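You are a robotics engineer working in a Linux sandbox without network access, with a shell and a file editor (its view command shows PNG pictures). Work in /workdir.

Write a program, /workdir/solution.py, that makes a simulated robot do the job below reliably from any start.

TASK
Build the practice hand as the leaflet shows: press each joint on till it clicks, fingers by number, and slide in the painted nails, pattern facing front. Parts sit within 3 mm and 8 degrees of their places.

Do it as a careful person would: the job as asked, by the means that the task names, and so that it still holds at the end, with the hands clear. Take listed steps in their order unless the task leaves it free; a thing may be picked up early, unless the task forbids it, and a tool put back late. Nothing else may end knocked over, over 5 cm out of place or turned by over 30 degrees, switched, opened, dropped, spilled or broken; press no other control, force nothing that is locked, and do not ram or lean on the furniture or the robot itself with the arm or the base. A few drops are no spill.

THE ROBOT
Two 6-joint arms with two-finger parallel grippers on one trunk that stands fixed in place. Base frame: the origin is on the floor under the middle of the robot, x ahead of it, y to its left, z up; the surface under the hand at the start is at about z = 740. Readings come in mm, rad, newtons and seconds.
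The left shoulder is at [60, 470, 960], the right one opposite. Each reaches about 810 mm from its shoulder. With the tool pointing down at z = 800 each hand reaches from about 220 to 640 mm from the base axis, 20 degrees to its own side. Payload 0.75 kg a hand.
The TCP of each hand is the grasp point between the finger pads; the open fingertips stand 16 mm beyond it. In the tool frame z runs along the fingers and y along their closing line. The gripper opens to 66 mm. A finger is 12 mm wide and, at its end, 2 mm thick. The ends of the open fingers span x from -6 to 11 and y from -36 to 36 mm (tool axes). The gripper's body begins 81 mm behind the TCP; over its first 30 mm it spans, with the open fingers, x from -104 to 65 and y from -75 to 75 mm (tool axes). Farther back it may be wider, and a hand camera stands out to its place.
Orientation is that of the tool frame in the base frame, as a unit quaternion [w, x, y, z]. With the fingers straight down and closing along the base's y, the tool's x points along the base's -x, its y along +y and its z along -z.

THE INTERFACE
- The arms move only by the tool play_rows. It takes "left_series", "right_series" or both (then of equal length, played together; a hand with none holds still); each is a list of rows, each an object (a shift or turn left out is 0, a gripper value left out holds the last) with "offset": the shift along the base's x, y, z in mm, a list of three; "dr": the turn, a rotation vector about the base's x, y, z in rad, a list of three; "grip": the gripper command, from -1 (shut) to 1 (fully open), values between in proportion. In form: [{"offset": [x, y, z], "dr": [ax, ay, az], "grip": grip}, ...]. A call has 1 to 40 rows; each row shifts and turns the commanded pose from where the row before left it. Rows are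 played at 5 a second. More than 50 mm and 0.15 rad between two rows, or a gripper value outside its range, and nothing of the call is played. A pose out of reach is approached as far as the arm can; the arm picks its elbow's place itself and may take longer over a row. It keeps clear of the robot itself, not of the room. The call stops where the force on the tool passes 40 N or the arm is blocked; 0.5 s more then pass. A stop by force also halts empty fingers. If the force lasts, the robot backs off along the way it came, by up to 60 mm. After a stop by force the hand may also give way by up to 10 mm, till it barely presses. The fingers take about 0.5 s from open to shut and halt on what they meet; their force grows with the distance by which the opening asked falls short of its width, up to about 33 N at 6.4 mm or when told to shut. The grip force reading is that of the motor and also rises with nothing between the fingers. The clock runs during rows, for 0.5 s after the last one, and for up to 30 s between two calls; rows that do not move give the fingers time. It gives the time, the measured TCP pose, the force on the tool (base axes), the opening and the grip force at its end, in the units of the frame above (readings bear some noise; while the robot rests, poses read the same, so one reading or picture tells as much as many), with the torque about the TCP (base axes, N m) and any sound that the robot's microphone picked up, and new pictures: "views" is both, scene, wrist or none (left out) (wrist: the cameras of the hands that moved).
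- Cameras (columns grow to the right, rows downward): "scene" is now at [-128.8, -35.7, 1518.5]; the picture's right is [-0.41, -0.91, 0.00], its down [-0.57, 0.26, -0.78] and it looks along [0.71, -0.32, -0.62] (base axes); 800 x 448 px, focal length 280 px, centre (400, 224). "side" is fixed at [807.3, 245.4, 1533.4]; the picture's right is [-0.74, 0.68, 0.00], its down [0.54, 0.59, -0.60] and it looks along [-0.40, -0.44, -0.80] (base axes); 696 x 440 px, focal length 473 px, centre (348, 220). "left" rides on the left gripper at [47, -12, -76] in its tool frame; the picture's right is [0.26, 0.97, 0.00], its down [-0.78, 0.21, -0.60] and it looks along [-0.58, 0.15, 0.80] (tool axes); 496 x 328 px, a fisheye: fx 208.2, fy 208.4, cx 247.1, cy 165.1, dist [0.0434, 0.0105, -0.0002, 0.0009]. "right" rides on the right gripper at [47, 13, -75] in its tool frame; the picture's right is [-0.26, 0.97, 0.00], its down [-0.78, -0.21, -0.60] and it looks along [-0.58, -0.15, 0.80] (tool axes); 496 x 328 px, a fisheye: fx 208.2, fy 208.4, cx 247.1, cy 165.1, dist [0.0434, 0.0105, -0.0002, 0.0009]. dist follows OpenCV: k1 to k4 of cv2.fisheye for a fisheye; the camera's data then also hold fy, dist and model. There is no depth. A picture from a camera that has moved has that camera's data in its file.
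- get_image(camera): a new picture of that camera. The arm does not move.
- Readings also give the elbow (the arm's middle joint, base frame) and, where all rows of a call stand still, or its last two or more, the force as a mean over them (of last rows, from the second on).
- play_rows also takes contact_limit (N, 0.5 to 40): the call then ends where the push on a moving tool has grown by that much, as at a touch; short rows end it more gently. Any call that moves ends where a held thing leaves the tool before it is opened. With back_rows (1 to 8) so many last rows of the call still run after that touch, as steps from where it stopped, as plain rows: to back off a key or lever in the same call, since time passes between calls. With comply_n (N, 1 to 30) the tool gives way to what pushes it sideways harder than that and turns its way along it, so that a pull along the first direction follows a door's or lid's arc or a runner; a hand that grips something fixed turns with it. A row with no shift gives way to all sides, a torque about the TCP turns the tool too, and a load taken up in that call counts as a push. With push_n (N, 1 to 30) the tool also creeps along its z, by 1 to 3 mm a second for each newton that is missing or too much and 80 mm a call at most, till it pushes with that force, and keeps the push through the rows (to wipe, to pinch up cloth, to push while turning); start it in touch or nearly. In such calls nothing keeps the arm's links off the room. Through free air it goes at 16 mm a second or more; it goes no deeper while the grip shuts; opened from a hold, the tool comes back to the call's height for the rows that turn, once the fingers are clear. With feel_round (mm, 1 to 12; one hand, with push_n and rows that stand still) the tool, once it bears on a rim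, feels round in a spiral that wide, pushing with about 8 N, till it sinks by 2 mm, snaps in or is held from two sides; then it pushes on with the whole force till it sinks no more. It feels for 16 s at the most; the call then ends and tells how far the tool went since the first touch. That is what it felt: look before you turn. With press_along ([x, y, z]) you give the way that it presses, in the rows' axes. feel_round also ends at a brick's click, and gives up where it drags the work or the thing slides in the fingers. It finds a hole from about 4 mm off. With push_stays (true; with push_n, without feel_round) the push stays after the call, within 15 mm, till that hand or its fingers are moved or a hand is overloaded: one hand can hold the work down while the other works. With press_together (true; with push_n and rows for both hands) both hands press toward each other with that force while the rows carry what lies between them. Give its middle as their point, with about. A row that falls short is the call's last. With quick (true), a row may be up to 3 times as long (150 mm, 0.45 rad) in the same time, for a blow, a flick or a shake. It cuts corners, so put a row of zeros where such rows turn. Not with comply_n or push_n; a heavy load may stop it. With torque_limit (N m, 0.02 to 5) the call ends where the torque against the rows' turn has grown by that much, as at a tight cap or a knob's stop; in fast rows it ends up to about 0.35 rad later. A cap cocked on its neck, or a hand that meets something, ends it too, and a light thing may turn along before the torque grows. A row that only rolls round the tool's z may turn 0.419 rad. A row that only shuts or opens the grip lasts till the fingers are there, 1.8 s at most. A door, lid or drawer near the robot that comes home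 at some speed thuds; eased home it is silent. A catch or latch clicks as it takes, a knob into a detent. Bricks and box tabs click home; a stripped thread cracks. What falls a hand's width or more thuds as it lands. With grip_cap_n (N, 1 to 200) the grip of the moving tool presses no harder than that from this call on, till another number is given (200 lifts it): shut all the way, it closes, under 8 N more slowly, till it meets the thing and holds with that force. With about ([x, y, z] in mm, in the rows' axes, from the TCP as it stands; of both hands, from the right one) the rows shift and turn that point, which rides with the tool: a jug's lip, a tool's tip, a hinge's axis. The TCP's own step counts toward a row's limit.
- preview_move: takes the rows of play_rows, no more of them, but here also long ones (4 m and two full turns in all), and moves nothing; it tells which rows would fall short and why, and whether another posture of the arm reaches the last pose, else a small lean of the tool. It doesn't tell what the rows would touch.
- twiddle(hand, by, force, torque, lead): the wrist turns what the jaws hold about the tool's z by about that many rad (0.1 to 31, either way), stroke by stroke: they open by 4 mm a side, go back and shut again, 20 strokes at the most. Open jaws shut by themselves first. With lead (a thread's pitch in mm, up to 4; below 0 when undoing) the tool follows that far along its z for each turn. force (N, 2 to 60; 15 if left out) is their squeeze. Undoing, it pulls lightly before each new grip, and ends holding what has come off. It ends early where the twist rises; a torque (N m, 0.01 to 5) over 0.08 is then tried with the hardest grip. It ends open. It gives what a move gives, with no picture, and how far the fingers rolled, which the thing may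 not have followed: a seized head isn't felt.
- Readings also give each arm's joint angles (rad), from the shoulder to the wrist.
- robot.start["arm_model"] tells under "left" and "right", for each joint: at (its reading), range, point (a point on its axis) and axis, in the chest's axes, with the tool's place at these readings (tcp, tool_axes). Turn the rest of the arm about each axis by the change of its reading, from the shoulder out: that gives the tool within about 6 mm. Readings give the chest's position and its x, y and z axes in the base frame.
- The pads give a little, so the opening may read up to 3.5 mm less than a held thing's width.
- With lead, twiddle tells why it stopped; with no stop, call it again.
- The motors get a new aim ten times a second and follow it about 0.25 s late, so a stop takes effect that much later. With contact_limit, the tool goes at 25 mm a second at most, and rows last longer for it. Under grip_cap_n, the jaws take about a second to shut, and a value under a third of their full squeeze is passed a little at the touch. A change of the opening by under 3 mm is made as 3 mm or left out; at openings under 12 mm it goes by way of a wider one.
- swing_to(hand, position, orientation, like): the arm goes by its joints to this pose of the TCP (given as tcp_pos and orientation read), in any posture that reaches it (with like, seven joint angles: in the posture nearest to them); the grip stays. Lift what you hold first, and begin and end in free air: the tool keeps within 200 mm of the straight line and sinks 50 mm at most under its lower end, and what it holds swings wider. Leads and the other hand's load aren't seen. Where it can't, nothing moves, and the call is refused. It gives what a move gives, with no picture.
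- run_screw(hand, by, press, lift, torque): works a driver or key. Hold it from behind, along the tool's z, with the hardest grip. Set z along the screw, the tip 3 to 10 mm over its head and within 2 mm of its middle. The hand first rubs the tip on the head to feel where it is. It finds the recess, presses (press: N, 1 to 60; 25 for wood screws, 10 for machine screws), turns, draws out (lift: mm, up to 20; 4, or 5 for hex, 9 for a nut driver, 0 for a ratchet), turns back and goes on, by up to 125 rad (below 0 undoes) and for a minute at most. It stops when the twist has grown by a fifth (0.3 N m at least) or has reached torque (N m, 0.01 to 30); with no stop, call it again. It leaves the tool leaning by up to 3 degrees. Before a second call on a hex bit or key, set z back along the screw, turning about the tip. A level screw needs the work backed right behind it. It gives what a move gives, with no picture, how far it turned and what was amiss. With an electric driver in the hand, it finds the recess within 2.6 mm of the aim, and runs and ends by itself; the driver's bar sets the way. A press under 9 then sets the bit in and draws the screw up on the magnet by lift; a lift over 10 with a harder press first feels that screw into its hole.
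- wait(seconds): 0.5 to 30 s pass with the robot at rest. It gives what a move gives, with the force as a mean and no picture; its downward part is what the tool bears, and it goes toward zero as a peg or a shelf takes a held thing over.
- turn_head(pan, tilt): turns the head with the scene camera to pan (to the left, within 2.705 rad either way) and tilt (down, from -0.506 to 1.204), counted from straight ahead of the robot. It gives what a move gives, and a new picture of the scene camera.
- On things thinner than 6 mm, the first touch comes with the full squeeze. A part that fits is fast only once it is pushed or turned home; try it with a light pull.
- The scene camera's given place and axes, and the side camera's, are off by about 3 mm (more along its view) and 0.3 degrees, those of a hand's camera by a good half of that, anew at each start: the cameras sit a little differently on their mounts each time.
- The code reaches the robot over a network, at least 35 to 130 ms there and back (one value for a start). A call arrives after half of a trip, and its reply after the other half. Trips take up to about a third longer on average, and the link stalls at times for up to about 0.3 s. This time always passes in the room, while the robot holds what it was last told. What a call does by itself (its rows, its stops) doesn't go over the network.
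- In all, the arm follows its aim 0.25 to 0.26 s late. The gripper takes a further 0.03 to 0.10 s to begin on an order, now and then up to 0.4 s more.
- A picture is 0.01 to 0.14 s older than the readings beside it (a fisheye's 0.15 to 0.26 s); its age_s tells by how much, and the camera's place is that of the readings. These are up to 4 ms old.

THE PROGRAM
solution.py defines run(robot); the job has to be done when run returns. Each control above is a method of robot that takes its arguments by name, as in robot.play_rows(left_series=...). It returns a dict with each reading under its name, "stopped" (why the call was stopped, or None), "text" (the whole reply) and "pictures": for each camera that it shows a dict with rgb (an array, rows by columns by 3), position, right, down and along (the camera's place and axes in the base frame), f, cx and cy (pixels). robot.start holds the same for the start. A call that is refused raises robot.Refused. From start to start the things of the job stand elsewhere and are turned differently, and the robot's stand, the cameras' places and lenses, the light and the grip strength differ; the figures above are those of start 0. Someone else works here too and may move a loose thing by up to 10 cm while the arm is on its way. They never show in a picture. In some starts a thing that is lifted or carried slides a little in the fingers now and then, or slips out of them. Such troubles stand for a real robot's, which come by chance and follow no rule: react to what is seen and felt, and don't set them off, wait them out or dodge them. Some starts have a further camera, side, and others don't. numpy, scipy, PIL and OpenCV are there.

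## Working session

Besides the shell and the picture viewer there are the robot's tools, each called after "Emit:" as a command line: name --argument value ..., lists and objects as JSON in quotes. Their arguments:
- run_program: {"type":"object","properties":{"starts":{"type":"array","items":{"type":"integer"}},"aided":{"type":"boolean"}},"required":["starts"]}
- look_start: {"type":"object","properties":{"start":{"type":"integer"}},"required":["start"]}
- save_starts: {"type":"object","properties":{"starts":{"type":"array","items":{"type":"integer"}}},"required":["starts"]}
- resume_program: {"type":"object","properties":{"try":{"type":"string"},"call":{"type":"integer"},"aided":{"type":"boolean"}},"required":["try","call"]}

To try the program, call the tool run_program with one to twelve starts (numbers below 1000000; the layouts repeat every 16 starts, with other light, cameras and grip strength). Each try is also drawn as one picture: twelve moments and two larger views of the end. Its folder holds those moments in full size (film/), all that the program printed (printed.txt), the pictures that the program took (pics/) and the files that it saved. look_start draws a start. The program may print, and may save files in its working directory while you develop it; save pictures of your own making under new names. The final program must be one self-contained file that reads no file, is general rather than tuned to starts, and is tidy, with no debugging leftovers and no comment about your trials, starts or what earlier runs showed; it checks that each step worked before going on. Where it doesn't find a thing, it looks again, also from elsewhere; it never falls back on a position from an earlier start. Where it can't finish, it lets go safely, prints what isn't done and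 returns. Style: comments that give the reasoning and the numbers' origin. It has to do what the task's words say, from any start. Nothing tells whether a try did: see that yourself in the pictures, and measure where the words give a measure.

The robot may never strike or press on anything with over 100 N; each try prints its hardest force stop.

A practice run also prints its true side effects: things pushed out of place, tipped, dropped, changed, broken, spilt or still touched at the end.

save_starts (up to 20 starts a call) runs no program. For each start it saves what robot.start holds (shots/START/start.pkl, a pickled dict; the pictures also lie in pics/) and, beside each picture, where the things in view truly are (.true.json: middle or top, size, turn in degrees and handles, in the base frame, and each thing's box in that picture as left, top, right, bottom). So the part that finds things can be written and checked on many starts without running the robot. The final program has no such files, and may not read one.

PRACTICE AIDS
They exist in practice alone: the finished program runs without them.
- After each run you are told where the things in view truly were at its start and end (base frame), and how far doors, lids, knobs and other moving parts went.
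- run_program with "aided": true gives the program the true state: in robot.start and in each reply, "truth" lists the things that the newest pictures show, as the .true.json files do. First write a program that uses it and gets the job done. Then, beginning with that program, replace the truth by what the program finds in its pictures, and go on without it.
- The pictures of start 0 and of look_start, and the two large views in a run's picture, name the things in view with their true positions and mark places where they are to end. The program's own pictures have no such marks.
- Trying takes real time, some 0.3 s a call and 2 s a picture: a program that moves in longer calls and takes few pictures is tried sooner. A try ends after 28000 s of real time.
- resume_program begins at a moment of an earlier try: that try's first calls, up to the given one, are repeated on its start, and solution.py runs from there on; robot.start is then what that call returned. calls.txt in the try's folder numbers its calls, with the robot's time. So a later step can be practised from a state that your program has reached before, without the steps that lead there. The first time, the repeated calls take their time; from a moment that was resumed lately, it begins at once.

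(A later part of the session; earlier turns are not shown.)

```bash
cd /workdir; cat src/g_finding.py; sed -n 262,284p src/c_vision.py
```

```text
# ---------------------------------------------------------------- finding things

TABLE = 740.    # from the robot's description
FOUND = 0.55    # a thing is where it is thought to be if this share of its outline lies on edges


def find_board(view, board, stand):
    """Places the board where its four sides and its stand are darker inside than outside; tells if it fits there."""
    pitch = 5.
    x, y = grid(np.arange(150, 900, pitch), np.arange(-700, 700, pitch))
    pixels = view.pixels(np.c_[x, y, np.full(len(x), TABLE + BOARD_THICKNESS)]).astype(np.float32).reshape(150, -1, 2)
    light = np.log(10 + cv2.remap(view.image.mean(2), pixels, None, cv2.INTER_LINEAR, borderMode=cv2.BORDER_REPLICATE))
    u, v = grid(*[np.arange(-70, 71) * pitch] * 2)
    in_reach = (np.abs(x - 500) < 200) & (np.abs(y) < 300)    # of both hands
    best = (-np.inf,)
    for yaw in rad(np.arange(-130, -49, 2.5)):
        along, across, _ = apply(turn(Z, -yaw), np.c_[u, v, 0 * u]).T
        rims = [(np.hypot(u, v) - 58, True)] + [rim for sign in (1, -1) for rim in (
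            (sign * along - 300, np.abs(across) < 105), (sign * across - 105, np.abs(along) < 300))]
        score = 0
        for outside, span in rims:
            light_band, dark_band = (span & (np.abs(outside - middle) < 8) for middle in (8, -8))
            kernel = light_band / light_band.sum() - dark_band / dark_band.sum()
            score += np.minimum(cv2.filter2D(light, -1, kernel.reshape(141, 141)), 0.3).ravel() * in_reach
        best = max(best, (score.max(), x[score.argmax()], y[score.argmax()], yaw))
    board.pose = shift(best[1], best[2], TABLE + BOARD_THICKNESS) @ turn(Z, best[3])
    return Fit([view], [board, stand], {board: sliding(10, 5)}, (4, 3, 2)).share() > FOUND


class Sight(View):
    """A view that is kept to find things in: its camera and the jaws stay where they were."""
    STRIDE = 2    # px between the rays that tell what is hidden

    def __init__(self, view, fixtures, jaws, tints):
        vars(self).update(vars(view))
        self.frame = Frame(view.frame.world())
        self.fixtures = self.bodies = fixtures + [Frame(jaw.world(), None, jaw.shapes) for jaw in jaws]
        self.size = self.image[::self.STRIDE, ::self.STRIDE].shape[:2]
        pixels = self.STRIDE * np.stack(grid(*map(np.arange, self.size))[::-1], 1).astype(float)
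        self.beams = self.rays(pixels)
        self.depth, paint, _ = self.cast(self.beams)
        self.depth[~self.inside(pixels) | self.grown(paint == INK['robot'], 3)] = 0
        # The board's own colour tells the tint of light and camera; tints holds that of its first pictures.
        self.hue = hue_of(cv2.GaussianBlur(self.image, (0, 0), 0.8))
        on_board = self.hue[::self.STRIDE, ::self.STRIDE].reshape(-1, 2)[(paint == INK['board']) & (self.depth > 0)]
        if len(tints) < 5 and len(on_board) > 300:
            tints.append(np.median(on_board, axis=0) - HUES['board'])
        self.tint = np.median(tints, axis=0) if tints else self.tint
        self.hue -= self.tint

    def grown(self, mask, by):
        return cv2.dilate(np.uint8(mask).reshape(self.size), np.ones((2 * by + 1,) * 2)).ravel() > 0

    def covered(self, bodies):
        return self.grown(self.cast(self.beams, bodies)[2] >= 0, 1)

    def sample(self, points):
        """For points in space: the hue seen there, the ray's number and a weight, which is 0 where hidden."""
        local = apply(inv(self.frame.world()), points)
        distance = norm(local, axis=1)
        column, row = np.clip(np.round(self.project(local)), 0, np.array(self.image.shape[1::-1]) - 1).astype(int).T
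        beam = row // self.STRIDE * self.size[1] + column // self.STRIDE
        weight = (self.depth[beam] > distance - 3) * (local[:, Z] > 0) * np.minimum(self.focal[0] / distance, 1)
        return self.hue[row, column], beam, weight.astype(np.float32)


def ground(board, places):
    """The height of board or table at some places."""
    local = apply(inv(board.world()), np.c_[places, np.zeros(len(places))])
    return TABLE + BOARD_THICKNESS * (np.abs(local[:, :2]) < (300, 105)).all(1)


def clutter(sights, board, parts):
    """The height of what else stands on the table, for the cells of a relief.

    A column rises till some sight looks through it at something with about the table's hue.
    """
    places = Relief.places().reshape(Relief.SIZE + (2,))[2::5, 2::5]
    size, places = places.shape[:2], places.reshape(-1, 2)
    plain = []
    for sight in sights:
        hues = cv2.blur(sight.hue, (3, 3))[::sight.STRIDE, ::sight.STRIDE]
        coloured = sight.grown(norm(hues - HUES['table'], axis=2) > 0.11, 1)    # where two colours meet, they blend to grey
        plain.append(~coloured & ~sight.covered(parts))
    off_kit = np.min([norm(places - part.middle()[:2], axis=1) - part.length / 2 for part in parts], 0)
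    rising, tops = np.nonzero((ground(board, places) == TABLE) & (off_kit > 12))[0], np.full(len(places), TABLE)
    for z in TABLE + np.arange(4, 115, 6):
        samples = [sight.sample(np.c_[places[rising], np.full(len(rising), z)]) for sight in sights]
        rising = rising[sum(weight * mask[beam] for (_, beam, weight), mask in zip(samples, plain)) < 0.45]
        tops[rising] = z + 8
    tops = cv2.morphologyEx(tops.reshape(size), cv2.MORPH_OPEN, np.ones((3, 3)))
    return np.kron(cv2.dilate(tops, np.ones((3, 3))), np.ones((5, 5)))


def nails_in_rack(sights, board):
    """The number of the nail in each slot, by colour; the one without a colour is the thumb's."""
    x, z = grid((-3, 0, 3), (18, 24, 30))
    votes = np.zeros((len(RACK_SLOTS), 6))
    for sight, (k, slot) in itertools.product(sights, enumerate(RACK_SLOTS)):
        hues, _, weight = sight.sample(apply(board.world(), np.c_[x, 0 * x, z] + slot))
        votes[k, 2:] += [weight @ shows(hues, HUES[COLOUR[n]]) for n in (2, 3, 4, 5)]
    return max(itertools.permutations(COLOUR), key=lambda order: votes[range(5), order].sum())


def leeway(pose, mm, degrees, propped):
    """What is known of a resting part; a lying one may be propped up on something by so many mm."""
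    if abs(pose[Z, Z]) > 0.7:
        return spread((mm, mm, 0.5), (1, 1, degrees), pose)
    return spread((mm, mm, propped), degrees, pose)


def holder_under(board, place):
    """The pose of the keyed holder that is at a place, if there is one."""
    return next((pose for pose in board.world() @ shift(*np.transpose(HOLDERS)) if norm(pose[:3, 3] - place) < 5), None)


def fit_guess(views, part, pose, prior, reaches=(6, 4, 3, 2), search=0):
    """Fits a part from a guess. The camera of a kept sight may be a millimetre off, which mustn't count against it."""
    part.pose = pose
    cameras = {view.frame: view.frame.pose for view in views if isinstance(view, Sight)}
    fit = Fit(views, [part], {part: prior, **dict.fromkeys(cameras, spread(0.7, 0.01))}, reaches, search)
    for camera, was in cameras.items():
        camera.pose = was
    return fit


class Search:
    """Looks for loose parts of one paint: first where all sights agree on its colour, then by their outlines."""
    CELL, YAWS = 2., rad(np.arange(0, 360, 10))
    LEVELS, SWELL = (8., 24., 40.), 0    # heights over the ground at which colours are compared; mm added to a part
    DEMANDS = 0.7, 0.55                  # labels and pegs break up the paint, so less is asked in the end

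    def __init__(self, sights, board, stand, known, paint):
        self.sights, self.board, self.stand, self.known, self.paint = sights, board, stand, list(known), paint
        axes = np.arange(230, 800, self.CELL), np.arange(-520, 420, self.CELL)    # the table within reach
        self.size, self.places = tuple(map(len, axes)), np.stack(grid(*axes), 1)
        self.ground = self.heights()
        points = np.vstack([np.c_[self.places, self.ground + level] for level in self.LEVELS])
        self.samples = [self.sample(sight, points) for sight in sights]
        self.spent = np.zeros(len(points), bool)
        self.explain(self.known)

    def heights(self):
        return ground(self.board, self.places) + 17 * (norm(self.places - self.stand.world()[:2, 3], axis=1) < 55)

    def sample(self, sight, points):
        hues, beam, weight = sight.sample(points)
        return shows(hues, HUES[self.paint]), beam, weight

    def explain(self, parts):
        """What these parts cover in the pictures says nothing about others."""
        for sight, (_, beam, weight) in zip(self.sights, self.samples):
            weight[sight.covered(parts)[beam]] = 0

    def stencil(self, part, pose):
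        """The cells that a resting part fills, level by level."""
        steps = np.arange(-(part.length // 4 + 22), part.length // 4 + 23) * self.CELL
        z, x, y = grid(self.LEVELS, steps, steps)
        points = apply(inv(pose), np.c_[x, y, z])
        filled = np.zeros(len(points), bool)
        for solid in part.solids:
            near = np.nonzero(norm(points - solid.middle, axis=1) < solid.radius)[0]
            filled[near] |= (solid.distance(points[near]) < self.SWELL) & (solid.paint == part.solids[0].paint)
        return filled.reshape(len(self.LEVELS), len(steps), -1).astype(np.float32)

    def guesses(self, stencils, demand):
        """Parts and poses whose stencils fit the best spot about equally well.

        A cell counts for a part where more than the share demand of the sights shows the paint.
        """
        agreed = sum(weight * (shown - demand) for shown, _, weight in self.samples) / (
            sum(weight for _, _, weight in self.samples) + 0.5)
        agreed = np.where(self.spent, -0.3, agreed).astype(np.float32).reshape((-1,) + self.size)
        scores = np.array([sum(cv2.filter2D(layer, -1, cells, borderType=cv2.BORDER_CONSTANT)
                               for layer, cells in zip(agreed, stencil) if cells.any()).ravel() / np.sqrt(stencil.sum())
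                           for _, _, _, stencil in stencils])
        spot = self.places[scores.max(0).argmax()]
        near = np.nonzero(norm(self.places - spot, axis=1) < 12)[0]
        scores, best = scores[:, near], {}
        for (part, rest, yaw, _), row in zip(stencils, scores):
            if row.max() > max(0.8, 0.75 * scores.max(), best.get((part, rest), (0,))[0]):
                best[part, rest] = row.max(), near[row.argmax()], yaw
        return spot, [(part, rest, cell, yaw) for (part, rest), (_, cell, yaw) in best.items()]

    def poses(self, part, rest, cell, yaw):
        """A blob doesn't tell which way round a part is, unless it stands on a keyed holder."""
        at = shift(*self.places[cell], self.ground[cell])
        if rest:
            return [at @ turn(Z, yaw + half) @ pose for half in (0, np.pi) for pose in part.rests()[1:]]
        if not part.round:
            return [at @ turn(Z, yaw + half) for half in (0, np.pi)]
        holder = holder_under(self.board, at[:3, 3])
        return at @ turn(Z, self.YAWS[::4]) if holder is None else [holder]

    def judge(self, part, pose):
        """Fits a guess to the nearest sights; its merit is the outline that is found less that which isn't."""
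        part.parent, part.pose = None, pose
        for sight in self.sights:
            sight.bodies = sight.fixtures + self.known + [part]
        clear = [-sight.sample(part.middle()[None] + 3 * UP)[2][0] for sight in self.sights]
        sights = [self.sights[k] for k in np.argsort(clear)[:7]]
        degrees = 8 if holder_under(self.board, pose[:3, 3]) is None else 2
        fit = fit_guess(sights, part, pose, leeway(pose, 3, degrees, 1.5), (5, 3, 2))
        return fit.merit(), fit.share(), part.pose

    def readings(self, guesses):
        """Merit, share and pose of the best fit of each part that a spot may be."""
        judged = [(*self.judge(part, pose), part) for part, *guess in guesses for pose in self.poses(part, *guess)]
        return {entry[3].name: entry[:3] for entry in sorted(judged, key=lambda entry: entry[0])}

    def rolled(self, part, pose):
        """A lying part may be rolled to one side, though it seldom is; face up, it would show its label or slot."""
        judged = [self.judge(part, pose @ turn(Z, roll)) for roll in rad(np.arange(0, 360, 45))]
        return max(judged, key=lambda entry: entry[0] + np.interp(entry[2][Z, Y], (-1, -0.85, 0.85, 1), (8, 0, 0, 25)))[2]

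    def find(self, wanted):
        """Gives poses to the wanted parts that it finds and returns these.

        A thumb looks much like a tip, and fingers differ by 4 mm; so the spots are shared out once all are known.
        """
        kinds, spots = {part.name: part for part in wanted}, []
        stencils = [(part, rest, yaw, self.stencil(part, turn(Z, yaw) @ part.rests()[rest]))
                    for part in kinds.values() for rest in (0, 1)
                    for yaw in self.YAWS[:36 if part.kind == 'palm' else 18 if rest or not part.round else 1]]
        for demand in np.repeat(self.DEMANDS, (len(wanted) + 1, 4)):
            spot, guesses = self.guesses(stencils, demand)
            if not guesses:
                continue
            readings = self.readings(guesses)
            self.told(spot, readings)    # DEV
            name, (_, share, pose) = max(readings.items(), key=lambda item: item[1][0])
            if share > FOUND:
                spots.append((readings, Frame(pose, None, kinds[name].shapes)))
                if len(spots) == len(wanted):
                    break
                self.known.append(spots[-1][1])
                self.explain(self.known[-1:])
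            self.spent |= np.tile(norm(self.places - spot, axis=1) < (10 if share > 0.35 else 30), len(self.LEVELS))
        merits = np.reshape([[readings.get(part.name, (-300,))[0] for part in wanted] for readings, _ in spots],
                            (-1, len(wanted)))
        self.merits = merits    # DEV
        found = []
        for row, column in zip(*linear_sum_assignment(merits, maximize=True)):
            (readings, stand_in), part = spots[row], wanted[column]
            _, share, pose = readings.get(part.name, (0, 0, None))
            if share > FOUND:
                self.known = [body for body in self.known if body is not stand_in]
                part.pose = self.rolled(part, pose) if part.round and abs(pose[Z, Z]) < 0.7 else pose
                self.known.append(part)
                found.append(part)
        return found

    def told(self, spot, judged): pass    # DEV


class NailSearch(Search):
    """The same for a nail: it lies flat, perhaps on the rack, unless it has dropped into a slot."""
    LEVELS, SWELL, DEMANDS = (1.,), 1., (0.45, 0.25)    # pattern and gloss hide much of its colour

    def within(self, frame, middle, half_size):
        local = apply(inv(frame.world()), np.c_[self.places, np.zeros(len(self.places))])
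        return (np.abs(local[:, :2] - middle) < half_size).all(1)

    def heights(self):
        return super().heights() + 11.6 * self.within(self.board, (190, 63), (97, 10))

    def sample(self, sight, points):
        if self.paint in HUES:
            return super().sample(sight, points)
        # The thumb's nail has no colour, but it is lighter than all round it but the rack, the stand's lettering and the leaflet.
        white = (self.within(self.board, (190, 63), (101, 14)) | self.within(self.stand, (0, -42), (20, 8))
                 | self.within(self.board, (0, 400), (600, 260)))
        hues, beam, weight = sight.sample(points)
        light = np.uint8(sight.image[::sight.STRIDE, ::sight.STRIDE].mean(2))
        lighter = (light > 1.08 * cv2.medianBlur(light, 21)).ravel()[beam]
        return lighter & (norm(hues, axis=1) < 0.12) & ~white, beam, weight

    def find(self, wanted):
        (nail,), last = wanted, wanted[0].pose
        slots = [self.board.pose @ shift(*slot) for slot in RACK_SLOTS] + [
            part.world() @ POCKET for part in self.known if part.kind == 'tip' and part.parent]
        for slot in slots:
            if norm(slot[:3, 3] - last[:3, 3]) < 35:
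                merit, share, _ = self.judge(nail, slot @ turn(Z, np.pi * (slot[:3, Y] @ last[:3, Y] < 0)))
                if share > 0.62 and merit > 4:
                    return wanted
        for solid in nail.solids:    # lying, the grey one catches the light
            solid.paint = INK[nail.paint.replace('grey', 'white')]
        if self.paint not in HUES:    # much else is light, and it can't have got far
            self.spent |= norm(self.places - last[:2, 3], axis=1) > 180
        found = super().find(wanted)
        nail.pose = nail.pose if found else last
        return found
                    sure = ~outline['vague']
                    self.misses += list(miss[sure & (weight > 0)])
                    np.add.at(self.tried, outline['body'], sure)
                    hit = sure & (weight > 0) & (np.abs(miss) < 0.8 * outline['doubt'])
                    np.add.at(self.hits, outline['body'], hit)
                    self.marks += (2 * hit - 1)[sure & (outline['outward'] == 0)].sum()
                change = np.linalg.solve(self.normal, pull)
                self.swelling += change[6 * len(free):]
                for frame, six in zip(self.frames, change[:6 * len(free)].reshape(-1, 6)):
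                    frame.pose = frame.pose @ twist(six)

    def share(self, body=None):
        """The part of a body's outline (or of all) that lies on edges."""
        pick = slice(None) if body is None else self.bodies.index(body)
        return np.sum(self.hits[pick]) / max(np.sum(self.tried[pick]), 1)

    def merit(self):
        """For comparing guesses: the outline that is found less that which isn't; marks tell the most."""
        return 2 * self.hits.sum() - self.tried.sum() + 2 * self.marks

    def information(self, frame):
        i = 6 * self.frames.index(frame)
        return np.linalg.inv(np.linalg.inv(self.normal)[i:i + 6, i:i + 6])
```

```bash
cd /workdir; cat src/h_bench.py src/i_scout.py
```

```text
# ---------------------------------------------------------------- what is on the bench

def note(*things):    # DEV
    print(' ', *[t if isinstance(t, str) else np.round(np.array(t) * ([1, 1, 1, 57.3, 57.3, 57.3] if np.size(t) == 6 else 1), 1) for t in things])    # DEV


def describe(M):    # DEV
    z = M[:3, 2]    # DEV
    return 'az%d t%d%s%s' % (np.degrees(np.arctan2(z[1], z[0])), np.degrees(np.arccos(np.clip(-z[2], -1, 1))) + .5, 'H' if M[2, 0] > 0.05 else '', 's' if abs(M[2, 1]) > .1 else '')    # DEV


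class Bench:
    """The arms, the kit and what else stands near it, as far as they have been seen."""

    def __init__(self, robot):
        self.robot = robot
        self.arms = [Arm(robot, hand) for hand in SIDE]
        self.board = Frame(np.eye(4), None, board_shapes())
        self.stand = Frame(np.eye(4), self.board, stand_shapes())
        self.parts = []
        self.missing = [Part('cuff'), Part('palm')] + [part for n in COLOUR for part in (
            Part('finger', n), Part('tip'), Part('nail', n))]
        self.clutter = TABLE + 110    # till it has been seen, the table is taken to be as high as the palm
        self.board_found = False
        self.lay_floor()

    def lay_floor(self):
        """The heights of everything but the kit."""
        places = Relief.places()
        floor = np.maximum(ground(self.board, places), np.ravel(self.clutter))
        floor[places[:, X] < 175] = 893          # the robot's own platform
        floor[np.abs(places[:, Y]) > 590] = 1500    # the hands stay within the robot's width
        if self.board_found:
            # The leaflet leans back somewhere behind the board; there is room there only about the parts that were found.
            aside, behind, _ = apply(inv(self.board.pose), np.c_[places, floor]).T
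            foot = 150.
            for x, y, _ in (apply(inv(self.board.pose), part.middle()) for part in self.parts):
                foot = np.maximum(foot, y + 24 - 0.15 * np.abs(aside - x))
            floor = np.maximum(floor, TABLE + 2.5 * (behind - foot))
        self.floor = floor.reshape(Relief.SIZE)

    def held(self, arm):
        return next((part for part in self.parts if part.parent is arm.tool), None)

    def loose(self):
        return [part for part in self.parts if part.parent is None]

    def assembly(self):
        """The stand and what is fast on it; cuff and nails have too much play to tell its pose."""
        return [self.stand] + [part for part in self.parts if self.stand in part.chain() and part.kind not in ('cuff', 'nail')]

    def landmarks(self):
        return [self.board] + self.assembly()

    def other(self, arm):
        return self.arms[arm is self.arms[0]]

    def lose(self, part):
        part.attach(None)
        part.home, part.last_seen = None, part.middle()
        part.losses += 1
        self.parts.remove(part)
        self.missing.append(part)

    def relief(self, without=(), clouds=()):
        """All that is on the bench but for some parts, and any further clouds of points."""
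        bodies = [body for body in [self.board, self.stand] + self.parts if body not in without and self.board_found]
        return Relief(self.floor, [apply(body.world(), body.cloud(1.2)) for body in bodies] + list(clouds))

    def view(self, arm):
        bodies = [self.board, self.stand] + self.parts + arm.jaws + self.other(arm).jaws
        return View(arm.picture(), arm.camera, bodies, arm.tints)

    def sight(self, view, tints):
        return Sight(view, [self.board, self.stand], [jaw for arm in self.arms for jaw in arm.jaws], tints)

    def stand_may_slide(self, mm):
        """The stand is round, so pictures tell little of its turn till the palm is on."""
        return sliding(mm, mm if self.assembly()[1:] else mm / 15)

    def fit_tool(self, arm, view, stand_within):
        known = len(arm.sightings)
        if known:
            free = {arm.tool: spread(6, 2) if known < 6 else spread(1.5, 0.5), self.stand: self.stand_may_slide(stand_within)}
            return Fit([view], self.landmarks(), free, *(((8, 5, 3, 2), 16) if known < 6 else ((6, 4, 3, 2), 0)))
        # Before its first picture the wrist may be some 4 degrees off, more than one fit can find.
        fits = []
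        for roll, spin in ((0, 0), (1, 0), (-1, 0), (0, 1), (0, -1), (1, -1), (-1, 1)):
            arm.tool.pose = arm.pose_at(arm.q + [0, 0, 0, 0.07 * roll, 0, 0.07 * spin])
            fits.append((Fit([view], self.landmarks(), {arm.tool: spread(12, 4)}, (10, 6, 4, 2), 30), arm.tool.pose))
            if fits[-1][0].share() > 0.8:
                break
        fit, arm.tool.pose = max(fits, key=lambda pair: pair[0].hits.sum())
        return fit

    def follow_stand(self, view):
        """Looks for a stand that has slid farther than a fit reaches; tells if it was found."""
        before, found = self.stand.pose, []
        for x, y in sorted(zip(*grid(*[np.arange(-100, 101, 25)] * 2)), key=lambda offset: norm(offset)):
            self.stand.pose = before @ shift(x, y)
            fit = Fit([view], self.assembly(), {self.stand: sliding(15, 10)}, (8, 5, 3, 2), 20)
            if fit.share() > FOUND and fit.hits.sum() > 40:
                found.append((fit.merit(), self.stand.pose))
                if fit.share() > 0.7:
                    break
        self.stand.pose = max(found, key=lambda pair: pair[0])[1] if found else before
        return bool(found)

    def look(self, arm, stand_within=0.5):
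        """Takes a picture and fits the tool's pose to it, and that of the stand, which may have slid."""
        view, tool, stand = self.view(arm), arm.tool.pose, self.stand.pose
        fit = self.fit_tool(arm, view, stand_within)
        if len(arm.sightings) >= 6 and fit.hits[1:].sum() < 0.4 * fit.tried[1:].sum() - 15:
            arm.tool.pose, self.stand.pose = tool, stand
            note('stand?', fit.hits, fit.tried)    # DEV
            fit = self.fit_tool(arm, view, 3 if self.follow_stand(view) else stand_within)
        self.seen(arm, view, fit, tool)    # DEV
        if fit.share() > 0.5:
            arm.learn(fit.information(arm.tool))
        else:
            arm.tool.pose = tool
        return view

    def locate(self, views, part, prior, search=0, turns=(), least=FOUND):
        """Fits a part to views, also after each of some turns in its own axes; it stays as it was unless it is found."""
        before, home, fits = part.pose, part.home, []

        def attempt(pose, back):
            part.home = None if fits else home
            fit = fit_guess(views, part, pose, prior(pose), search=search)
            # The farther a guess has turned, the more clearly it has to be better; a held part seldom turns at all.
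            turned = min(1, norm(untwist(inv(before) @ part.pose)[3:]) / (np.pi / 2 if home is None else 0.5))
            fits.append((fit.merit() - turned * (10 + 0.2 * fit.tried.sum()) - 2 * bool(fits), fit, part.pose, back))
            return max(fits, key=lambda entry: entry[0])[1:]

        fit, pose, back = attempt(before, None)
        hidden = fit.tried.sum() < 10 + 60 * min(fit.share(), 0.25)    # too little of it is in view to doubt it
        for some in () if hidden else turns:
            fit, pose, back = attempt(before @ some, inv(some))
        if back is not None:    # that guess may only have had more luck in finding the place
            fit, pose, _ = attempt(pose @ back, None)
        found = fit.share() >= least
        part.pose = pose    # DEV
        self.located(views, part, fits, fit, before)    # DEV
        part.pose = pose if found else before
        part.home = pose if found and home is not None and fit is not fits[0][1] else home
        return found or hidden

    def locate_resting(self, view, part, earlier=()):
        """Which way round the part is, is judged with earlier sights of it; where it is, by the view alone."""
        if part.kind == 'nail' and not part.lying():    # seen edge on it is faint, and its slot leaves it little room
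            return self.locate([view], part, lambda pose: leeway(pose, 2, 1, 0.4), 6, least=0.35)

        def prior(pose):
            if not part.round or holder_under(self.board, pose[:3, 3]) is not None:
                return leeway(pose, 2, 3 if part.round else 5, 0.4)
            pitch = np.r_[0, 0, 0, np.cross(pose[Z, :3], UP)] / rad(1.5)    # a single view tells little of it
            return leeway(pose, 2, 8 if abs(pose[Z, Z]) < 0.7 else 20, 0.4) + np.outer(pitch, pitch)

        turns = part.lookalikes() if part.round else ()
        if earlier and turns:
            for sight in earlier:
                sight.bodies = sight.fixtures + self.parts
            self.locate([view, *earlier], part, prior, 12, turns)
        found = self.locate([view], part, prior, 12, () if earlier else turns)
        part.settle()
        return found

    def locate_load(self, views, part, doubt=False):
        """Fits how the part lies in the jaws; it may have slid along them, swung between them or been set square."""
        if self.locate(views, part, part.in_jaws, 0, part.lookalikes() if doubt and part.round else ()):
            return True
        turns = list(turn(Y, rad([-45, -30, -15, 15, 30, 45])))
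        if part.grasp['makeshift']:
            turns += list(turn(Z, rad([-45, -30, -15, 15, 30, 45])))
        pads = inv(part.pose) @ shift(PAD_MIDDLE, 0, 12 if part.grasp['makeshift'] else 8)
        return self.locate(views, part, lambda pose: spread((5, 0.5, 5), (4, 10, 6), pose), 24, pads @ turns @ inv(pads))

    def check_loose(self, sight):
        """Gives up the loose parts whose colour is missing where they should be in plain view."""
        for part in self.loose():
            if part.kind != 'nail':
                points = apply(part.world(), part.solids[0].cloud(8) * 0.6 + 0.4 * part.solids[0].middle)
                hues, _, weight = sight.sample(points)
                owner = sight.cast(unit(apply(inv(sight.frame.world()), points)), self.parts)[2]
                plain = (weight > 0.6) & (owner == self.parts.index(part))
                if plain.mean() > 0.6 and shows(hues[plain], HUES[part.paint]).mean() < 0.15:
                    note('gone', part.name, part.middle())    # DEV
                    self.lose(part)

    def seen(self, *a): pass    # DEV
    def located(self, *a): pass    # DEV
    def checkpoint(self, *a): pass    # DEV


# ---------------------------------------------------------------- moving about and searching

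PARKED = np.array([0., -0.55, 2.1, 0., 1.4, 0.])    # folded, straight ahead of the shoulder
# Views of the board: a point of it, then azimuth, tilt and roll of the tool. They
# differ in every joint, so that they also calibrate the arms.
TOUR = {'right': ((120, -25, 0, 5, 0), (70, -15, 30, 25, 0), (250, -90, -45, -10, 0), (200, 0, 70, 20, 0),
                  (210, 105, -10, 5, 0), (150, 15, 0, 25, 0), (290, 0, -70, 10, 0), (150, -25, 0, 0, 150),
                  (10, -45, 0, 28, 0)),
        'left': ((-110, -25, 0, 8, 0), (-70, -15, 20, 25, 0), (-150, -25, -55, 10, 0), (-110, -25, 60, 25, 0),
                 (-50, 15, -10, 33, 0), (-130, -60, 0, 5, 140), (0, -15, 20, 38, 0))}
# The same for the table round the board.
OUTSKIRTS = {'right': ((40, -190, 0, -5, 0), (60, -170, 60, 10, 0), (200, -190, -30, -15, 0), (380, -100, -40, -10, 0),
                       (350, -150, 20, -10, 0), (70, 110, 20, 30, 0), (130, 130, -10, 25, 0)),
             'left': ((-40, -190, 0, -5, 0), (-60, -170, 60, 10, 0), (-200, -190, -30, -15, 0), (-300, -60, -30, -5, 0),
                      (-70, 110, 20, 30, 0), (-170, 120, -10, 25, 0))}
# Nearly level views past the board's ends, which tell how high the things there are.
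FLANKS = {'right': ((390, 20, -30, 55, 0),), 'left': ((-390, 20, -30, 55, 0),)}


def aimed(arm, point, distance, azimuth, tilt, roll=0):
    """Poses of the tool in which its camera has a point in the part of the picture that is free of the jaws."""
    sight = unit(np.array([-0.3, -0.12 * SIDE[arm.hand], 0.95]))
    camera = arm.mount[:3, 3] + np.multiply.outer(distance, sight)
    return shift(*point) @ leaning(azimuth, tilt, roll) @ shift(*-camera.T)


class Scout(Bench):
    """Moves the hands through free air and finds the kit with their cameras."""

    def go(self, arm, pose, at_least=0.):
        """Goes to over a pose, as near to it as is safe without a look."""
        held = self.held(arm)
        load = apply(held.pose, held.cloud(4)) if held else np.zeros((0, 3))
        others = arm_cloud(self.other(arm))
        up, across = way_to(arm, pose, self.relief([held], [others]), load, at_least)
        # A relief knows no overhangs, and the other hand may be one.
        hand, tree = np.vstack(hand_points(round(arm.width))), KDTree(others)
        gaps = [tree.query(apply(tool, hand), distance_upper_bound=14)[0].min() for tool in arm.pose_at(np.array([arm.q] + up))]
        if min(gaps) < min(gaps[0] - 2, 14):
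            raise NoWay('the other hand is over the %s one' % arm.hand)
        if held or arm.width > OPEN - 5:
            arm.follow(up + across)
        else:
            arm.follow(up)
            arm.follow(across or [arm.q], opening=OPEN)

    def park(self, arm):
        """If the other hand is over this one, it has to go first; if both are caught, this one backs out."""
        for _ in range(3):
            for some in (arm, self.other(arm)):
                if np.abs(arm.q - PARKED).max() < 0.2:
                    return
                try:
                    self.go(some, some.pose_at(PARKED))
                except NoWay:
                    if some is not arm:
                        arm.glide(arm.tool.pose @ shift(z=-25))
        raise NoWay('the %s hand finds no way out' % arm.hand)

    def travel(self, arm, pose, at_least=0.):
        """The other arm first gets out of the way."""
        self.park(self.other(arm))
        self.go(arm, pose, at_least)

    def watch(self, arm, point):
        """Brings the other hand's camera to where it sees a point at right angles to this one's."""
        watcher = self.other(arm)
        azimuth, tilt, distance = grid(np.arange(-90, 91, 15), (10, 22, 35, 48, 60, 72), (140, 160, 185, 220, 260, 300))
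        tools = aimed(watcher, point, distance, azimuth, tilt)
        sights = unit(point - apply_each(tools, watcher.mount[:3, 3]))
        costs = (np.where(spare(watcher.joints_for(tools)) > 0, distance / 60, np.inf) + 2 * np.abs(sights[:, Z] + 0.1)
                 + 4 * (sights @ unit(point - arm.camera.world()[:3, 3])) ** 2)
        swings = shift(*point) @ turn(Z, rad([-18, -9, 0, 9, 18])) @ shift(*-point)    # as the part is turned into line
        relief = self.relief(clouds=[apply(swing, arm_cloud(arm)) for swing in swings])
        for k in np.argsort(costs)[:np.isfinite(costs).sum()]:
            if relief.gaps(tools[k:k + 1], np.vstack(hand_points(OPEN)), [22])[0, 0] > 14:
                note('watch', describe(tools[k]), distance[k])    # DEV
                return self.go(watcher, tools[k])
        raise Trouble('there is no place to watch from')

    def sight_of(self, arm, point, azimuth, tilt, roll=0, distance=230):
        """Looks at a point from about the given side, counted from the shoulder's; None if the hand can't."""
        side, ahead = SIDE[arm.hand], np.degrees(np.arctan2(*(point - shoulder(arm.hand))[1::-1]))
        aside, steeper, farther = grid(np.arange(-30, 31, 15), np.arange(-20, 41, 5), (0, -30, 40))
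        tools = aimed(arm, point, distance + farther, ahead + side * azimuth + aside, tilt + steeper, side * roll)
        costs = np.abs(aside) / 15 + np.abs(steeper) / 7 + np.abs(farther) / 25
        clear = self.relief().gaps(tools, np.vstack(hand_points(OPEN, True)), [13])[0] > 15
        costs[~clear | (spare(arm.joints_for(tools)) < 0.1)] = np.inf
        for k in np.argsort(costs)[:min(3, np.isfinite(costs).sum())]:
            try:
                self.travel(arm, tools[k])
            except NoWay:
                continue
            return self.sight(self.look(arm, 2), arm.tints)

    def tour(self, stops):
        return list(filter(None, [self.sight_of(arm, apply(self.board.pose, (x, y, 0)), *angles)
                                  for arm in self.arms for x, y, *angles in stops[arm.hand]]))

    def circle(self, point):
        """Sights of the table round a point from four sides."""
        point = np.r_[point[:2], TABLE + 15]
        arms = sorted(self.arms, key=lambda arm: norm(point - shoulder(arm.hand)))
        second = arms[1] if norm(point - shoulder(arms[1].hand)) < 720 else arms[0]
        return list(filter(None, [self.sight_of(arm, point, *angles) for arm, angles in (
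            (arms[0], (-50, 5)), (arms[0], (0, 25)), (arms[0], (60, 15)), (second, (15, 5)))]))

    def face(self):
        """Sights of the hand on the stand from the front, one by each camera."""
        point = apply(self.stand.world(), (-15, 0, 170))
        return list(filter(None, [self.sight_of(arm, point, -35, 45, 0, 190) for arm in self.arms]))

    def examine(self, nail):
        """Tells which way round a fallen nail lies.

        Its pattern shows through, so only the curve of its ends tells its front; that takes close, slanting looks.
        """
        arm = min(self.arms, key=lambda arm: norm(nail.middle() - shoulder(arm.hand)))
        sights = [self.sight_of(arm, nail.middle(), azimuth, 28, 0, 140) for azimuth in (-70, -20, 30, 80)]
        sights, guess, fits = [sight for sight in sights if sight], nail.pose, []
        for sight in sights:
            sight.bodies = sight.fixtures + self.parts
        for some in [np.eye(4)] + nail.lookalikes():
            fit = fit_guess(sights, nail, guess @ some, leeway(guess @ some, 3, 8, 2))
            if fit.share() > FOUND:
                fits.append((np.minimum(np.square(fit.misses), 1).mean(), nail.pose))
        note('examine', len(sights), *['%.2f' % fit[0] ** .5 for fit in fits])    # DEV
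        nail.pose = min(fits, key=lambda pair: pair[0])[1] if fits else guess
        nail.settle()

    def find_missing(self, sights):
        """Large parts first, as they may hide the others."""
        for sight in sights:
            self.check_loose(sight)
        for names in [('cuff',), ('palm',), ('finger', 'tip')] + [('nail %d' % n,) for n in COLOUR]:
            wanted = [part for part in self.missing if part.name.startswith(names)]
            if wanted and sights:
                method = NailSearch if wanted[0].kind == 'nail' else Search
                for part in method(sights, self.board, self.stand, self.parts, wanted[0].paint).find(wanted):
                    note('found', part.name, part.middle(), 'lying' * int(part.lying()))    # DEV
                    self.missing.remove(part)
                    self.parts.append(part)
                    if part.last_seen is not None and norm(part.middle() - part.last_seen) > 15:
                        part.shunned = []
                    if part.kind == 'nail' and part.lying():
                        self.examine(part)
        self.lay_floor()

    def doubt_names(self):
        """Gives up the lying fingers and tips, so that they are told apart anew."""
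        for part in self.loose():
            if part.round and part.lying():
                self.lose(part)

    def search(self):
        """Looks for the missing parts where they were last seen, then all over the board, then round it."""
        if any(part.round and part.losses % 3 == 2 for part in self.missing):    # it may have been taken for another
            self.doubt_names()
        sights = self.face() if any(part.kind == 'nail' for part in self.missing) else []
        for place in [part.last_seen for part in self.missing if part.last_seen is not None]:
            sights += self.circle(place)
        self.find_missing(sights)
        for stops in (TOUR, OUTSKIRTS):
            if self.missing:
                sights += self.tour(stops)
                self.find_missing(sights)
        for part in self.missing:
            part.last_seen = None

    def survey(self):
        """Finds the board with the head's camera, then the kit and the clutter with those of the hands."""
        for arm in self.arms:
            self.park(arm)
        for pan, tilt in ((-0.1, 0.75), (-0.4, 0.65), (0.2, 0.85)):
            picture = self.robot.turn_head(pan=pan, tilt=tilt)['pictures']['scene']
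            view = View(picture, Frame(camera_pose(picture)), [self.board, self.stand])
            self.board_found = find_board(view, self.board, self.stand)
            if self.board_found:
                break
        else:
            raise Trouble('the board was not found')
        self.lay_floor()
        sights = self.tour(TOUR)
        if min(len(arm.sightings) for arm in self.arms) < 4:
            raise Trouble("the hands' cameras don't make out the board")
        for sight in sights:    # the first pictures gain from what later ones showed of the stand
            Fit([sight], [self.board, self.stand], {sight.frame: spread(1.5, 0.5)}, (4, 3, 2))
        for number, slot in zip(nails_in_rack(sights, self.board), RACK_SLOTS):
            nail = next(part for part in self.missing if part.name == 'nail %d' % number)
            nail.pose = self.board.pose @ shift(*slot)
            self.missing.remove(nail)
            self.parts.append(nail)
        self.find_missing(sights)
        if self.missing:
            sights += self.tour(OUTSKIRTS)
            self.doubt_names()
            self.find_missing(sights)
        sights.append(self.sight(view, []))
        for stops in (None, FLANKS):    # the hands only go low once they know where they may
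            sights += self.tour(stops) if stops else []
            self.clutter = clutter(sights, self.board, self.parts)
            self.lay_floor()
```

```bash
cd /workdir; cat src/j_hands.py
```

```text
# ---------------------------------------------------------------- taking and putting down

LOOKING_HEIGHT = 35.
# Places on the bare table between the robot and the board where a part may be put down, best first.
SPOTS = [(x, y) for y in (-60, 25, -145, 110, -230, 195, -315, 280) for x in (390, 335)]


class Joint:
    """A part's place in the hand: its seat on an earlier part, and how high over it it starts to slide on."""

    def __init__(self, kind, number, onto, seat, entry, final=True):
        self.kind, self.number, self.onto, self.seat, self.entry = kind, number, onto, seat, entry
        self.final = final    # rather than a place to stand a nail in meanwhile
        self.name = kind + (' %d' % number if number else '')
        self.snaps = kind not in ('cuff', 'nail')
        self.part = None    # once it is on
        self.misses = 0     # how often a part hasn't gone on though it looked in line

    def base(self):
        return self.onto.part if isinstance(self.onto, Joint) else self.onto

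    def world(self):
        return (self.base() or self.onto).world() @ self.seat

    def takes(self, part):
        return part.kind == self.kind and part.number in (0, self.number)


class Hands(Scout):
    """What the hands do with one part."""

    def holder(self, part):
        return next((arm for arm in self.arms if part.parent is arm.tool), None)

    def look_for(self, part, arm, earlier=()):
        """Makes sure that nothing near the hand has been moved; fits the part, if one is given, to the picture."""
        view, count = self.look(arm), len(self.parts)
        sight = self.sight(view, arm.tints)
        self.check_loose(sight)
        if part in self.parts and not self.locate_resting(view, part, earlier):
            self.lose(part)
        if len(self.parts) < count:
            raise Trouble('the %s is not where it was' % self.missing[-1].name)
        return sight

    def reach_for(self, part, arm, grasp, relief, sights):
        """Brings the open jaws round a part, unless a close look shows that it lies otherwise than was planned for."""
        planned, opening = part.world() @ grasp['pose'][0], grasp['opening'][0]

        def cost(tool):
            return holding_cost(arm, tool[None] @ inv(grasp['pose']), grasp, relief)[0, 0]

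        def revised():
            sights.append(self.look_for(part, arm, sights))
            tool = part.world() @ grasp['pose'][0]
            if cost(tool) < cost(planned) + 2.5 and norm(step_between(planned, tool)[3:]) < 0.5:
                return tool
            note('replan', cost(planned), cost(tool), step_between(planned, tool))    # DEV

        self.travel(arm, planned, LOOKING_HEIGHT)
        if arm.at((0, 0, 0))[Z] > planned[Z, 3] + LOOKING_HEIGHT + 25:
            self.look_for(None, arm)
            arm.glide(shift(z=LOOKING_HEIGHT + 10) @ planned, opening=opening)
        goal = revised()
        tight = goal is not None and cost(goal) >= 1    # then the jaws come down in small steps, after one more look
        if tight:
            arm.glide(shift(z=LOOKING_HEIGHT - 5) @ goal, opening=opening)
            goal = revised()
        if goal is None:
            return False
        pads = (PAD_MIDDLE, 0, 10)
        place = apply(goal, pads) + 3.5 * UP * grasp['pinch']    # under a fallen nail the ground is found by touch
        if tight:
            arm.lower(pads, place, 1.5)
        else:
            arm.glide(shift(z=14) @ goal, opening=opening)
            arm.lower(pads, place, 1.5, (0.45, 0.6, 1))
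        note('reached', step_between(goal, arm.tool.pose), arm.force)    # DEV
        if arm.at(pads)[Z] > place[Z] + 5:
            raise Trouble('the jaws were held up over the %s' % part.name)
        return True

    def pick(self, part, plan):
        sights = []
        for _ in range(4):
            cost, arm, grasp = plan.first_grasp()
            if not np.isfinite(cost):
                raise Trouble('no grasp reaches the %s' % part.name)
            note(part.name, part.middle(), arm.hand, cost, describe(part.world() @ grasp['pose'][0]), grasp['pose'][0][:3, 3], 'makeshift' * int(grasp['makeshift'][0] > 0))    # DEV
            part.shunned.append(grasp['pose'][0])    # should it fail, the next try is another
            if self.reach_for(part, arm, grasp, plan.relief, sights):
                break
            part.shunned.pop()
        else:
            raise Trouble('the %s looks different from every side' % part.name)
        if grasp['pinch']:
            arm.touch_down((PAD_MIDDLE, 0, 16))
        arm.grip(0, 5 if grasp['pinch'] else FULL_SQUEEZE)    # squeezed hard by its edges, a nail springs out
        note('gripped', arm.width, arm.force)    # DEV
        if not grips(arm, part, grasp):
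            arm.grip(grasp['opening'][0])
            self.lose(part)
            raise Trouble('the jaws missed the %s' % part.name)
        part.attach(arm.tool)
        part.grasp, part.troubles = grasp, 0
        # The jaws bring the part to their middle and set it square to their pads.
        off = untwist(part.pose @ grasp['pose'][0]) * [1, 0, 1, 0, 1, 0]
        part.pose = part.home = twist(off) @ inv(grasp['pose'][0])
        arm.glide(shift(z=22) @ arm.tool.pose)
        self.locate_load([self.look(arm)], part, True)
        note('in hand', untwist(part.pose @ part.grasp['pose'][0]))    # DEV
        part.revise_grasp()

    def put_down(self, part, arm, place):
        self.travel(arm, place @ inv(part.pose), 20)
        self.locate_load([self.look(arm)], part)
        goal = place @ inv(part.pose)
        arm.glide(shift(z=12) @ goal)
        arm.lower((0, 0, 0), goal[:3, 3] - UP, 5, (0.6, 1))
        note('put', step_between(place, part.world()), arm.force, 'at', apply(place, (0, 0, part.trunk / 2)), describe(goal), 'lying' * int(abs(place[2, 2]) < .7))    # DEV
        self.release(part, arm, place)

    def let_go(self, part, arm):
        """Lays a part on the bare table as it comes, the jaws pointing down; it has to be found anew."""
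        tools = shift(*np.transpose(SPOTS), TABLE) @ leaning(0, 0)
        tools = tools[(self.relief([part]).gaps(tools, -UP[None], [50])[0] > 0) & (spare(arm.joints_for(tools)) > 0)]
        if not len(tools):
            raise Trouble('there is no place for the %s' % part.name)
        reach = max(16, apply(part.pose, part.cloud(4))[:, Z].max())
        self.put_down(part, arm, shift(z=reach + 3) @ tools[0] @ part.pose)
        self.lose(part)

    def release(self, part, arm, pose, onto=None):
        part.parent, part.pose, part.home, part.shunned = onto, pose, pose if onto else None, []
        arm.grip(arm.width + JAW_ROOM + 3)
        arm.glide(shift(z=25) @ arm.tool.pose)

    def confirm(self, joint, views):
        """Whether a part is still on its joint. A nail that has left it or ridden up has to be put in anew."""
        part = joint.part
        if part.kind != 'nail':    # its click was heard, and its neighbours hide much of it
            fit = fit_guess(views, part, part.pose, PLAY)
            return fit.hits.sum() > 0.35 * fit.tried.sum() - 10
        seen = self.locate(views, part, lambda pose: spread((0.7, 0.7, 4), (3, 3, 2)))
        off = untwist(inv(joint.seat) @ part.pose)
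        note('confirm', part.name, seen, off)    # DEV
        if not seen or norm(off[:3]) > 2.6 or norm(off[3:]) > rad(7):
            joint.part = part.home = None
            part.attach(None) if seen else self.lose(part)
        return joint.part is not None


# ---------------------------------------------------------------- fitting a part

PUSHES = (6, 12, 18, 24, 29, 33, 37, 41, 48)    # N; the robot itself stops where its reading passes 40 N
# The tips look alike, but each has its catch at the height of its own finger: a shorter finger holds
# it up early, and on a longer one it never clicks. On its own, a push of 4 N stops it this high over its seat.
TIP_CATCH = 6.
# 24 N bring a part at least so far down its peg if it is in line; more would cock one that is not.
IN_LINE = {'finger': 3., 'tip': 5.3}
PLAY = spread(0.3, (1, 1, 3.5))    # of a part on its peg
# What is tried after each miss, by the x, y (mm) and turn (degrees) that are hardest to see. A peg
# draws a part in from 2 mm and 5 degrees off.
ROUND_TRIES = ((0, 0, 0), (0, 0, 0), (0, 0, 7), (0, 0, -7), (0, 0, 0), (0, 0, 14), (0, 0, -14))
FLAT_TRIES = ((0, 0, 0), (0, 0, 0), (1.3, 0, 0), (-1.3, 0, 0), (0, 1.2, 0), (0, -1.2, 0))


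class Fitting:
    """Puts the part that an arm holds onto its joint, while the other hand watches."""

    def __init__(self, hands, part, arm, joint):
        self.hands, self.part, self.arm, self.joint = hands, part, arm, joint
        # The height over the seat down to which nothing can touch.
        self.free = joint.entry
        if part.kind == 'tip':
            self.free = max(self.free, max(FINGER_LENGTH.values()) - FINGER_LENGTH[joint.number] + TIP_CATCH + 2)

    def clicked(self):
        return any(arm.clicked for arm in self.hands.arms)

    def foot(self):
        """The part's foot in the axes of the tool."""
        return self.part.pose[:3, 3]

    def place(self):
        """The part's foot in the axes of its seat."""
        return apply(inv(self.joint.world()), self.arm.at(self.foot()))

    def over(self, height):
        """The part's pose so high over its seat; a nail keeps in front of its bed till it has passed the tip's crown."""
        tries = ROUND_TRIES if self.part.round else FLAT_TRIES
        x, y, spin = tries[self.joint.misses % len(tries)]
        y -= 1.5 * (self.part.kind == 'nail' and height > self.joint.entry + 4)
        return self.joint.world() @ shift(x, y, height) @ turn(Z, rad(spin))

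    def miss(self, height):
        return step_between(self.part.world(), self.over(height))

    def pads(self):
        """The point of the part's axis that lies between the pads, in the axes of the tool."""
        return apply(self.part.pose, (0, 0, apply(inv(self.part.pose), (PAD_MIDDLE, 0, 8))[Z]))

    def look(self, doubt=False):
        """Fits the held part and all that is built to the pictures of both hands."""
        hands, part, arm, watcher = self.hands, self.part, self.arm, self.hands.other(self.arm)
        views = [hands.look(watcher, 2), hands.view(arm)]
        free = {arm.tool: spread(1, 0.3), watcher.tool: spread(0.7, 0.25), hands.stand: hands.stand_may_slide(0.5),
                **dict.fromkeys(hands.assembly()[1:], PLAY)}
        before = arm.tool.pose    # DEV
        Fit(views, hands.landmarks(), free, (6, 4, 3))
        if not hands.locate_load(views, part, doubt):
            raise Trouble('the %s is not in the jaws as it was' % part.name)
        fit = Fit(views, hands.landmarks() + [part], {**free, part: part.in_jaws(part.pose)}, (3, 2))
        arm.believe()
        part.revise_grasp()
        hands.seen(arm, views, fit, before)    # DEV

    def hover(self, doubt):
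        """Holds the part upright and turned the right way, well clear of the joint."""
        height = self.free + 16
        for attempt in range(4):
            if attempt or not doubt:
                self.arm.glide(self.over(height) @ inv(self.part.pose))
            self.look(doubt and not attempt)
            miss = self.miss(height)
            note('miss', miss)    # DEV
            if norm(miss[:2]) > 15 or norm(miss[3:]) > rad(25):
                raise Trouble('the %s lies askew in the jaws' % self.part.name)
            if norm(miss[:3]) < 6 and norm(miss[3:]) < rad(2 + attempt / 2):
                break

    def sink(self, height, step):
        """Lets the part down the joint's axis, mending its sideways miss; tells if it got so low.

        It gives up once the aim has gained 9 mm on the tool, which is a push of 4 to 5 N.
        """
        owed = 0
        while self.place()[Z] > height + 1 and owed < 9 and not self.clicked():
            was = self.place()[Z]
            if not owed and was > self.joint.entry:
                self.arm.brace()
            down = np.clip(was - height, 2, step)
            self.arm.nudge(self.over(was - down)[:3, 3] - self.arm.at(self.foot()), self.foot())
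            owed = max(0, owed + down - (was - self.place()[Z]))
            note('to', was - down, self.place(), self.arm.force, 'owed', owed)    # DEV
        return owed < 9

    def engage(self):
        """Brings the part down till it has begun to slide on; tells if it did, rather than being another finger's tip."""
        part, arm, entry = self.part, self.arm, self.joint.entry
        self.hands.travel(arm, self.over(self.free + 16) @ inv(part.pose))
        self.hands.look(arm, 2)
        arm.glide(self.over(self.free + 16) @ inv(part.pose))
        self.hands.watch(arm, self.over(entry + 6)[:3, 3])
        for attempt in range(5):
            self.hover(not attempt)
            arm.lower(self.foot(), self.over(self.free + 5.5)[:3, 3], 1.2)
            arm.brace()
            if self.sink(entry + 5.5, 3):
                self.look()
                miss = self.miss(entry + 5.5)
                note('check', miss)    # DEV
                if norm(miss[:2]) > 3.5 or norm(miss[3:]) > rad(4.5):
                    continue
                # The chamfers draw it in from 2 mm off; the rest is mended on the way.
                if self.sink(entry + 1.5, 2) and self.sink(entry - 2.5, 2):
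                    return True
            if self.clicked():
                return True
            self.look()
            aside, height = norm(self.place()[:2]), self.place()[Z]
            note('held up', self.place(), self.miss(height))    # DEV
            # A tip meets its catch soon after the peg's top; if it looks in line there, only a push can tell.
            if height < entry - (0.4 if part.kind == 'tip' and aside < 1 else 1.5):
                return True
            arm.ease(self.pads())
            # A tip that is out of line gets a millimetre past the peg's top; one that stays higher is at its catch.
            if part.kind == 'tip' and (height > entry + 1.5 or attempt and height > entry - 0.3 and aside < 1.5):
                length = FINGER_LENGTH[self.joint.number] + height - TIP_CATCH
                part.made_for = min(FINGER_LENGTH, key=lambda n: abs(FINGER_LENGTH[n] - length))
                if part.made_for != self.joint.number:
                    break
            self.joint.misses += 1
        arm.glide(shift(z=15) @ arm.tool.pose)
        if part.kind != 'tip':
            raise Trouble('the %s does not line up' % part.name)
        return False

    def push(self, forces):
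        """Pushes harder and harder till the part clicks or, if it has no catch, is down; then once more to seat it."""
        arm, snaps = self.arm, self.joint.snaps
        # The push has to point into the stand's foot, or the stand tips over its rim.
        middle = self.hands.stand.world()[:3, 3]
        outward = (arm.at(self.pads()) - middle) * [1, 1, 0]
        way = unit(middle + outward * min(1, 28 / (norm(outward) + 1e-9)) - arm.at(self.pads())) if snaps else -UP
        start = arm.at(self.foot())
        try:
            for force in forces:
                strayed = (arm.at(self.foot()) - start) * [1, 1, 0]
                jammed = force > 24 and self.place()[Z] > IN_LINE.get(self.part.kind, np.inf)
                if self.clicked() or jammed or not snaps and self.place()[Z] < 2 or norm(strayed) > 8:
                    break
                arm.bear(self.pads(), force * way - snaps * strayed)    # 1 N a mm against tipping and sliding
                note('bear', force, self.place(), arm.force, self.miss(0)[3:] * 57.3)    # DEV
            for _ in range(3):
                was = self.place()[Z]
                if was > 1 or not snaps:
                    arm.bear(self.pads(), (14 if snaps else 3) * way)
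                    note('seat', self.place(), arm.force)    # DEV
                if was - self.place()[Z] < 1 or self.place()[Z] < -4:
                    break
            arm.ease(self.pads())
        except Stopped:
            pass    # at its force limit the robot backs off by itself

    def press(self):
        """Slides the part the rest of the way and presses it home; tells if it is on."""
        snaps, nail = self.joint.snaps, self.part.kind == 'nail'
        for attempt in range(2 if snaps else 4):
            if attempt:    # once more, set straight
                self.look()
                note('again', self.miss(0))    # DEV
                self.arm.glide(self.over(max(self.place()[Z], 1) + 1) @ inv(self.part.pose))
                self.arm.brace()
            self.sink(0, 4 if nail else 7)
            # One swift push gets a little further before the robot stops it.
            self.push(((12, 24, 52) if attempt else PUSHES) if snaps else (3, 5, 7) if nail else (3, 6, 9))
            if self.place()[Z] < -4 and not snaps:
                raise Trouble('the %s has gone past its seat' % self.part.name)
            if self.clicked() if snaps else self.place()[Z] < 2.5:
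                return True
        self.joint.misses += 1
        return False

    def carry_out(self):
        """Tells if the part is on, rather than being another finger's tip."""
        part, joint = self.part, self.joint
        for arm in self.hands.arms:
            arm.clicked = False
        part.grasp['pressing'] += 2    # should this fail time and again, another grasp comes out cheaper
        if not self.engage():
            part.refused.append(joint.number)
            joint.misses = 0
            note('REFUSED', part.made_for)    # DEV
            return False
        if not self.press():
            raise Trouble('the %s did not go home' % part.name)
        note('on', joint.name, untwist(inv(joint.world()) @ part.world()), 'click' * self.clicked(), 'meanwhile' * (not joint.final))    # DEV
        if joint.final:
            joint.part = part
            self.hands.release(part, self.arm, joint.seat, joint.base())
        else:
            self.hands.release(part, self.arm, joint.world())
        view = self.hands.look(self.hands.other(self.arm), 3)
        if joint.final and part.kind == 'nail':    # it has no catch, and the jaws may have lifted it
            if not self.hands.confirm(joint, [view, self.hands.look(self.arm)]):
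                raise Trouble('the %s has not stayed in' % part.name)
        return True
```

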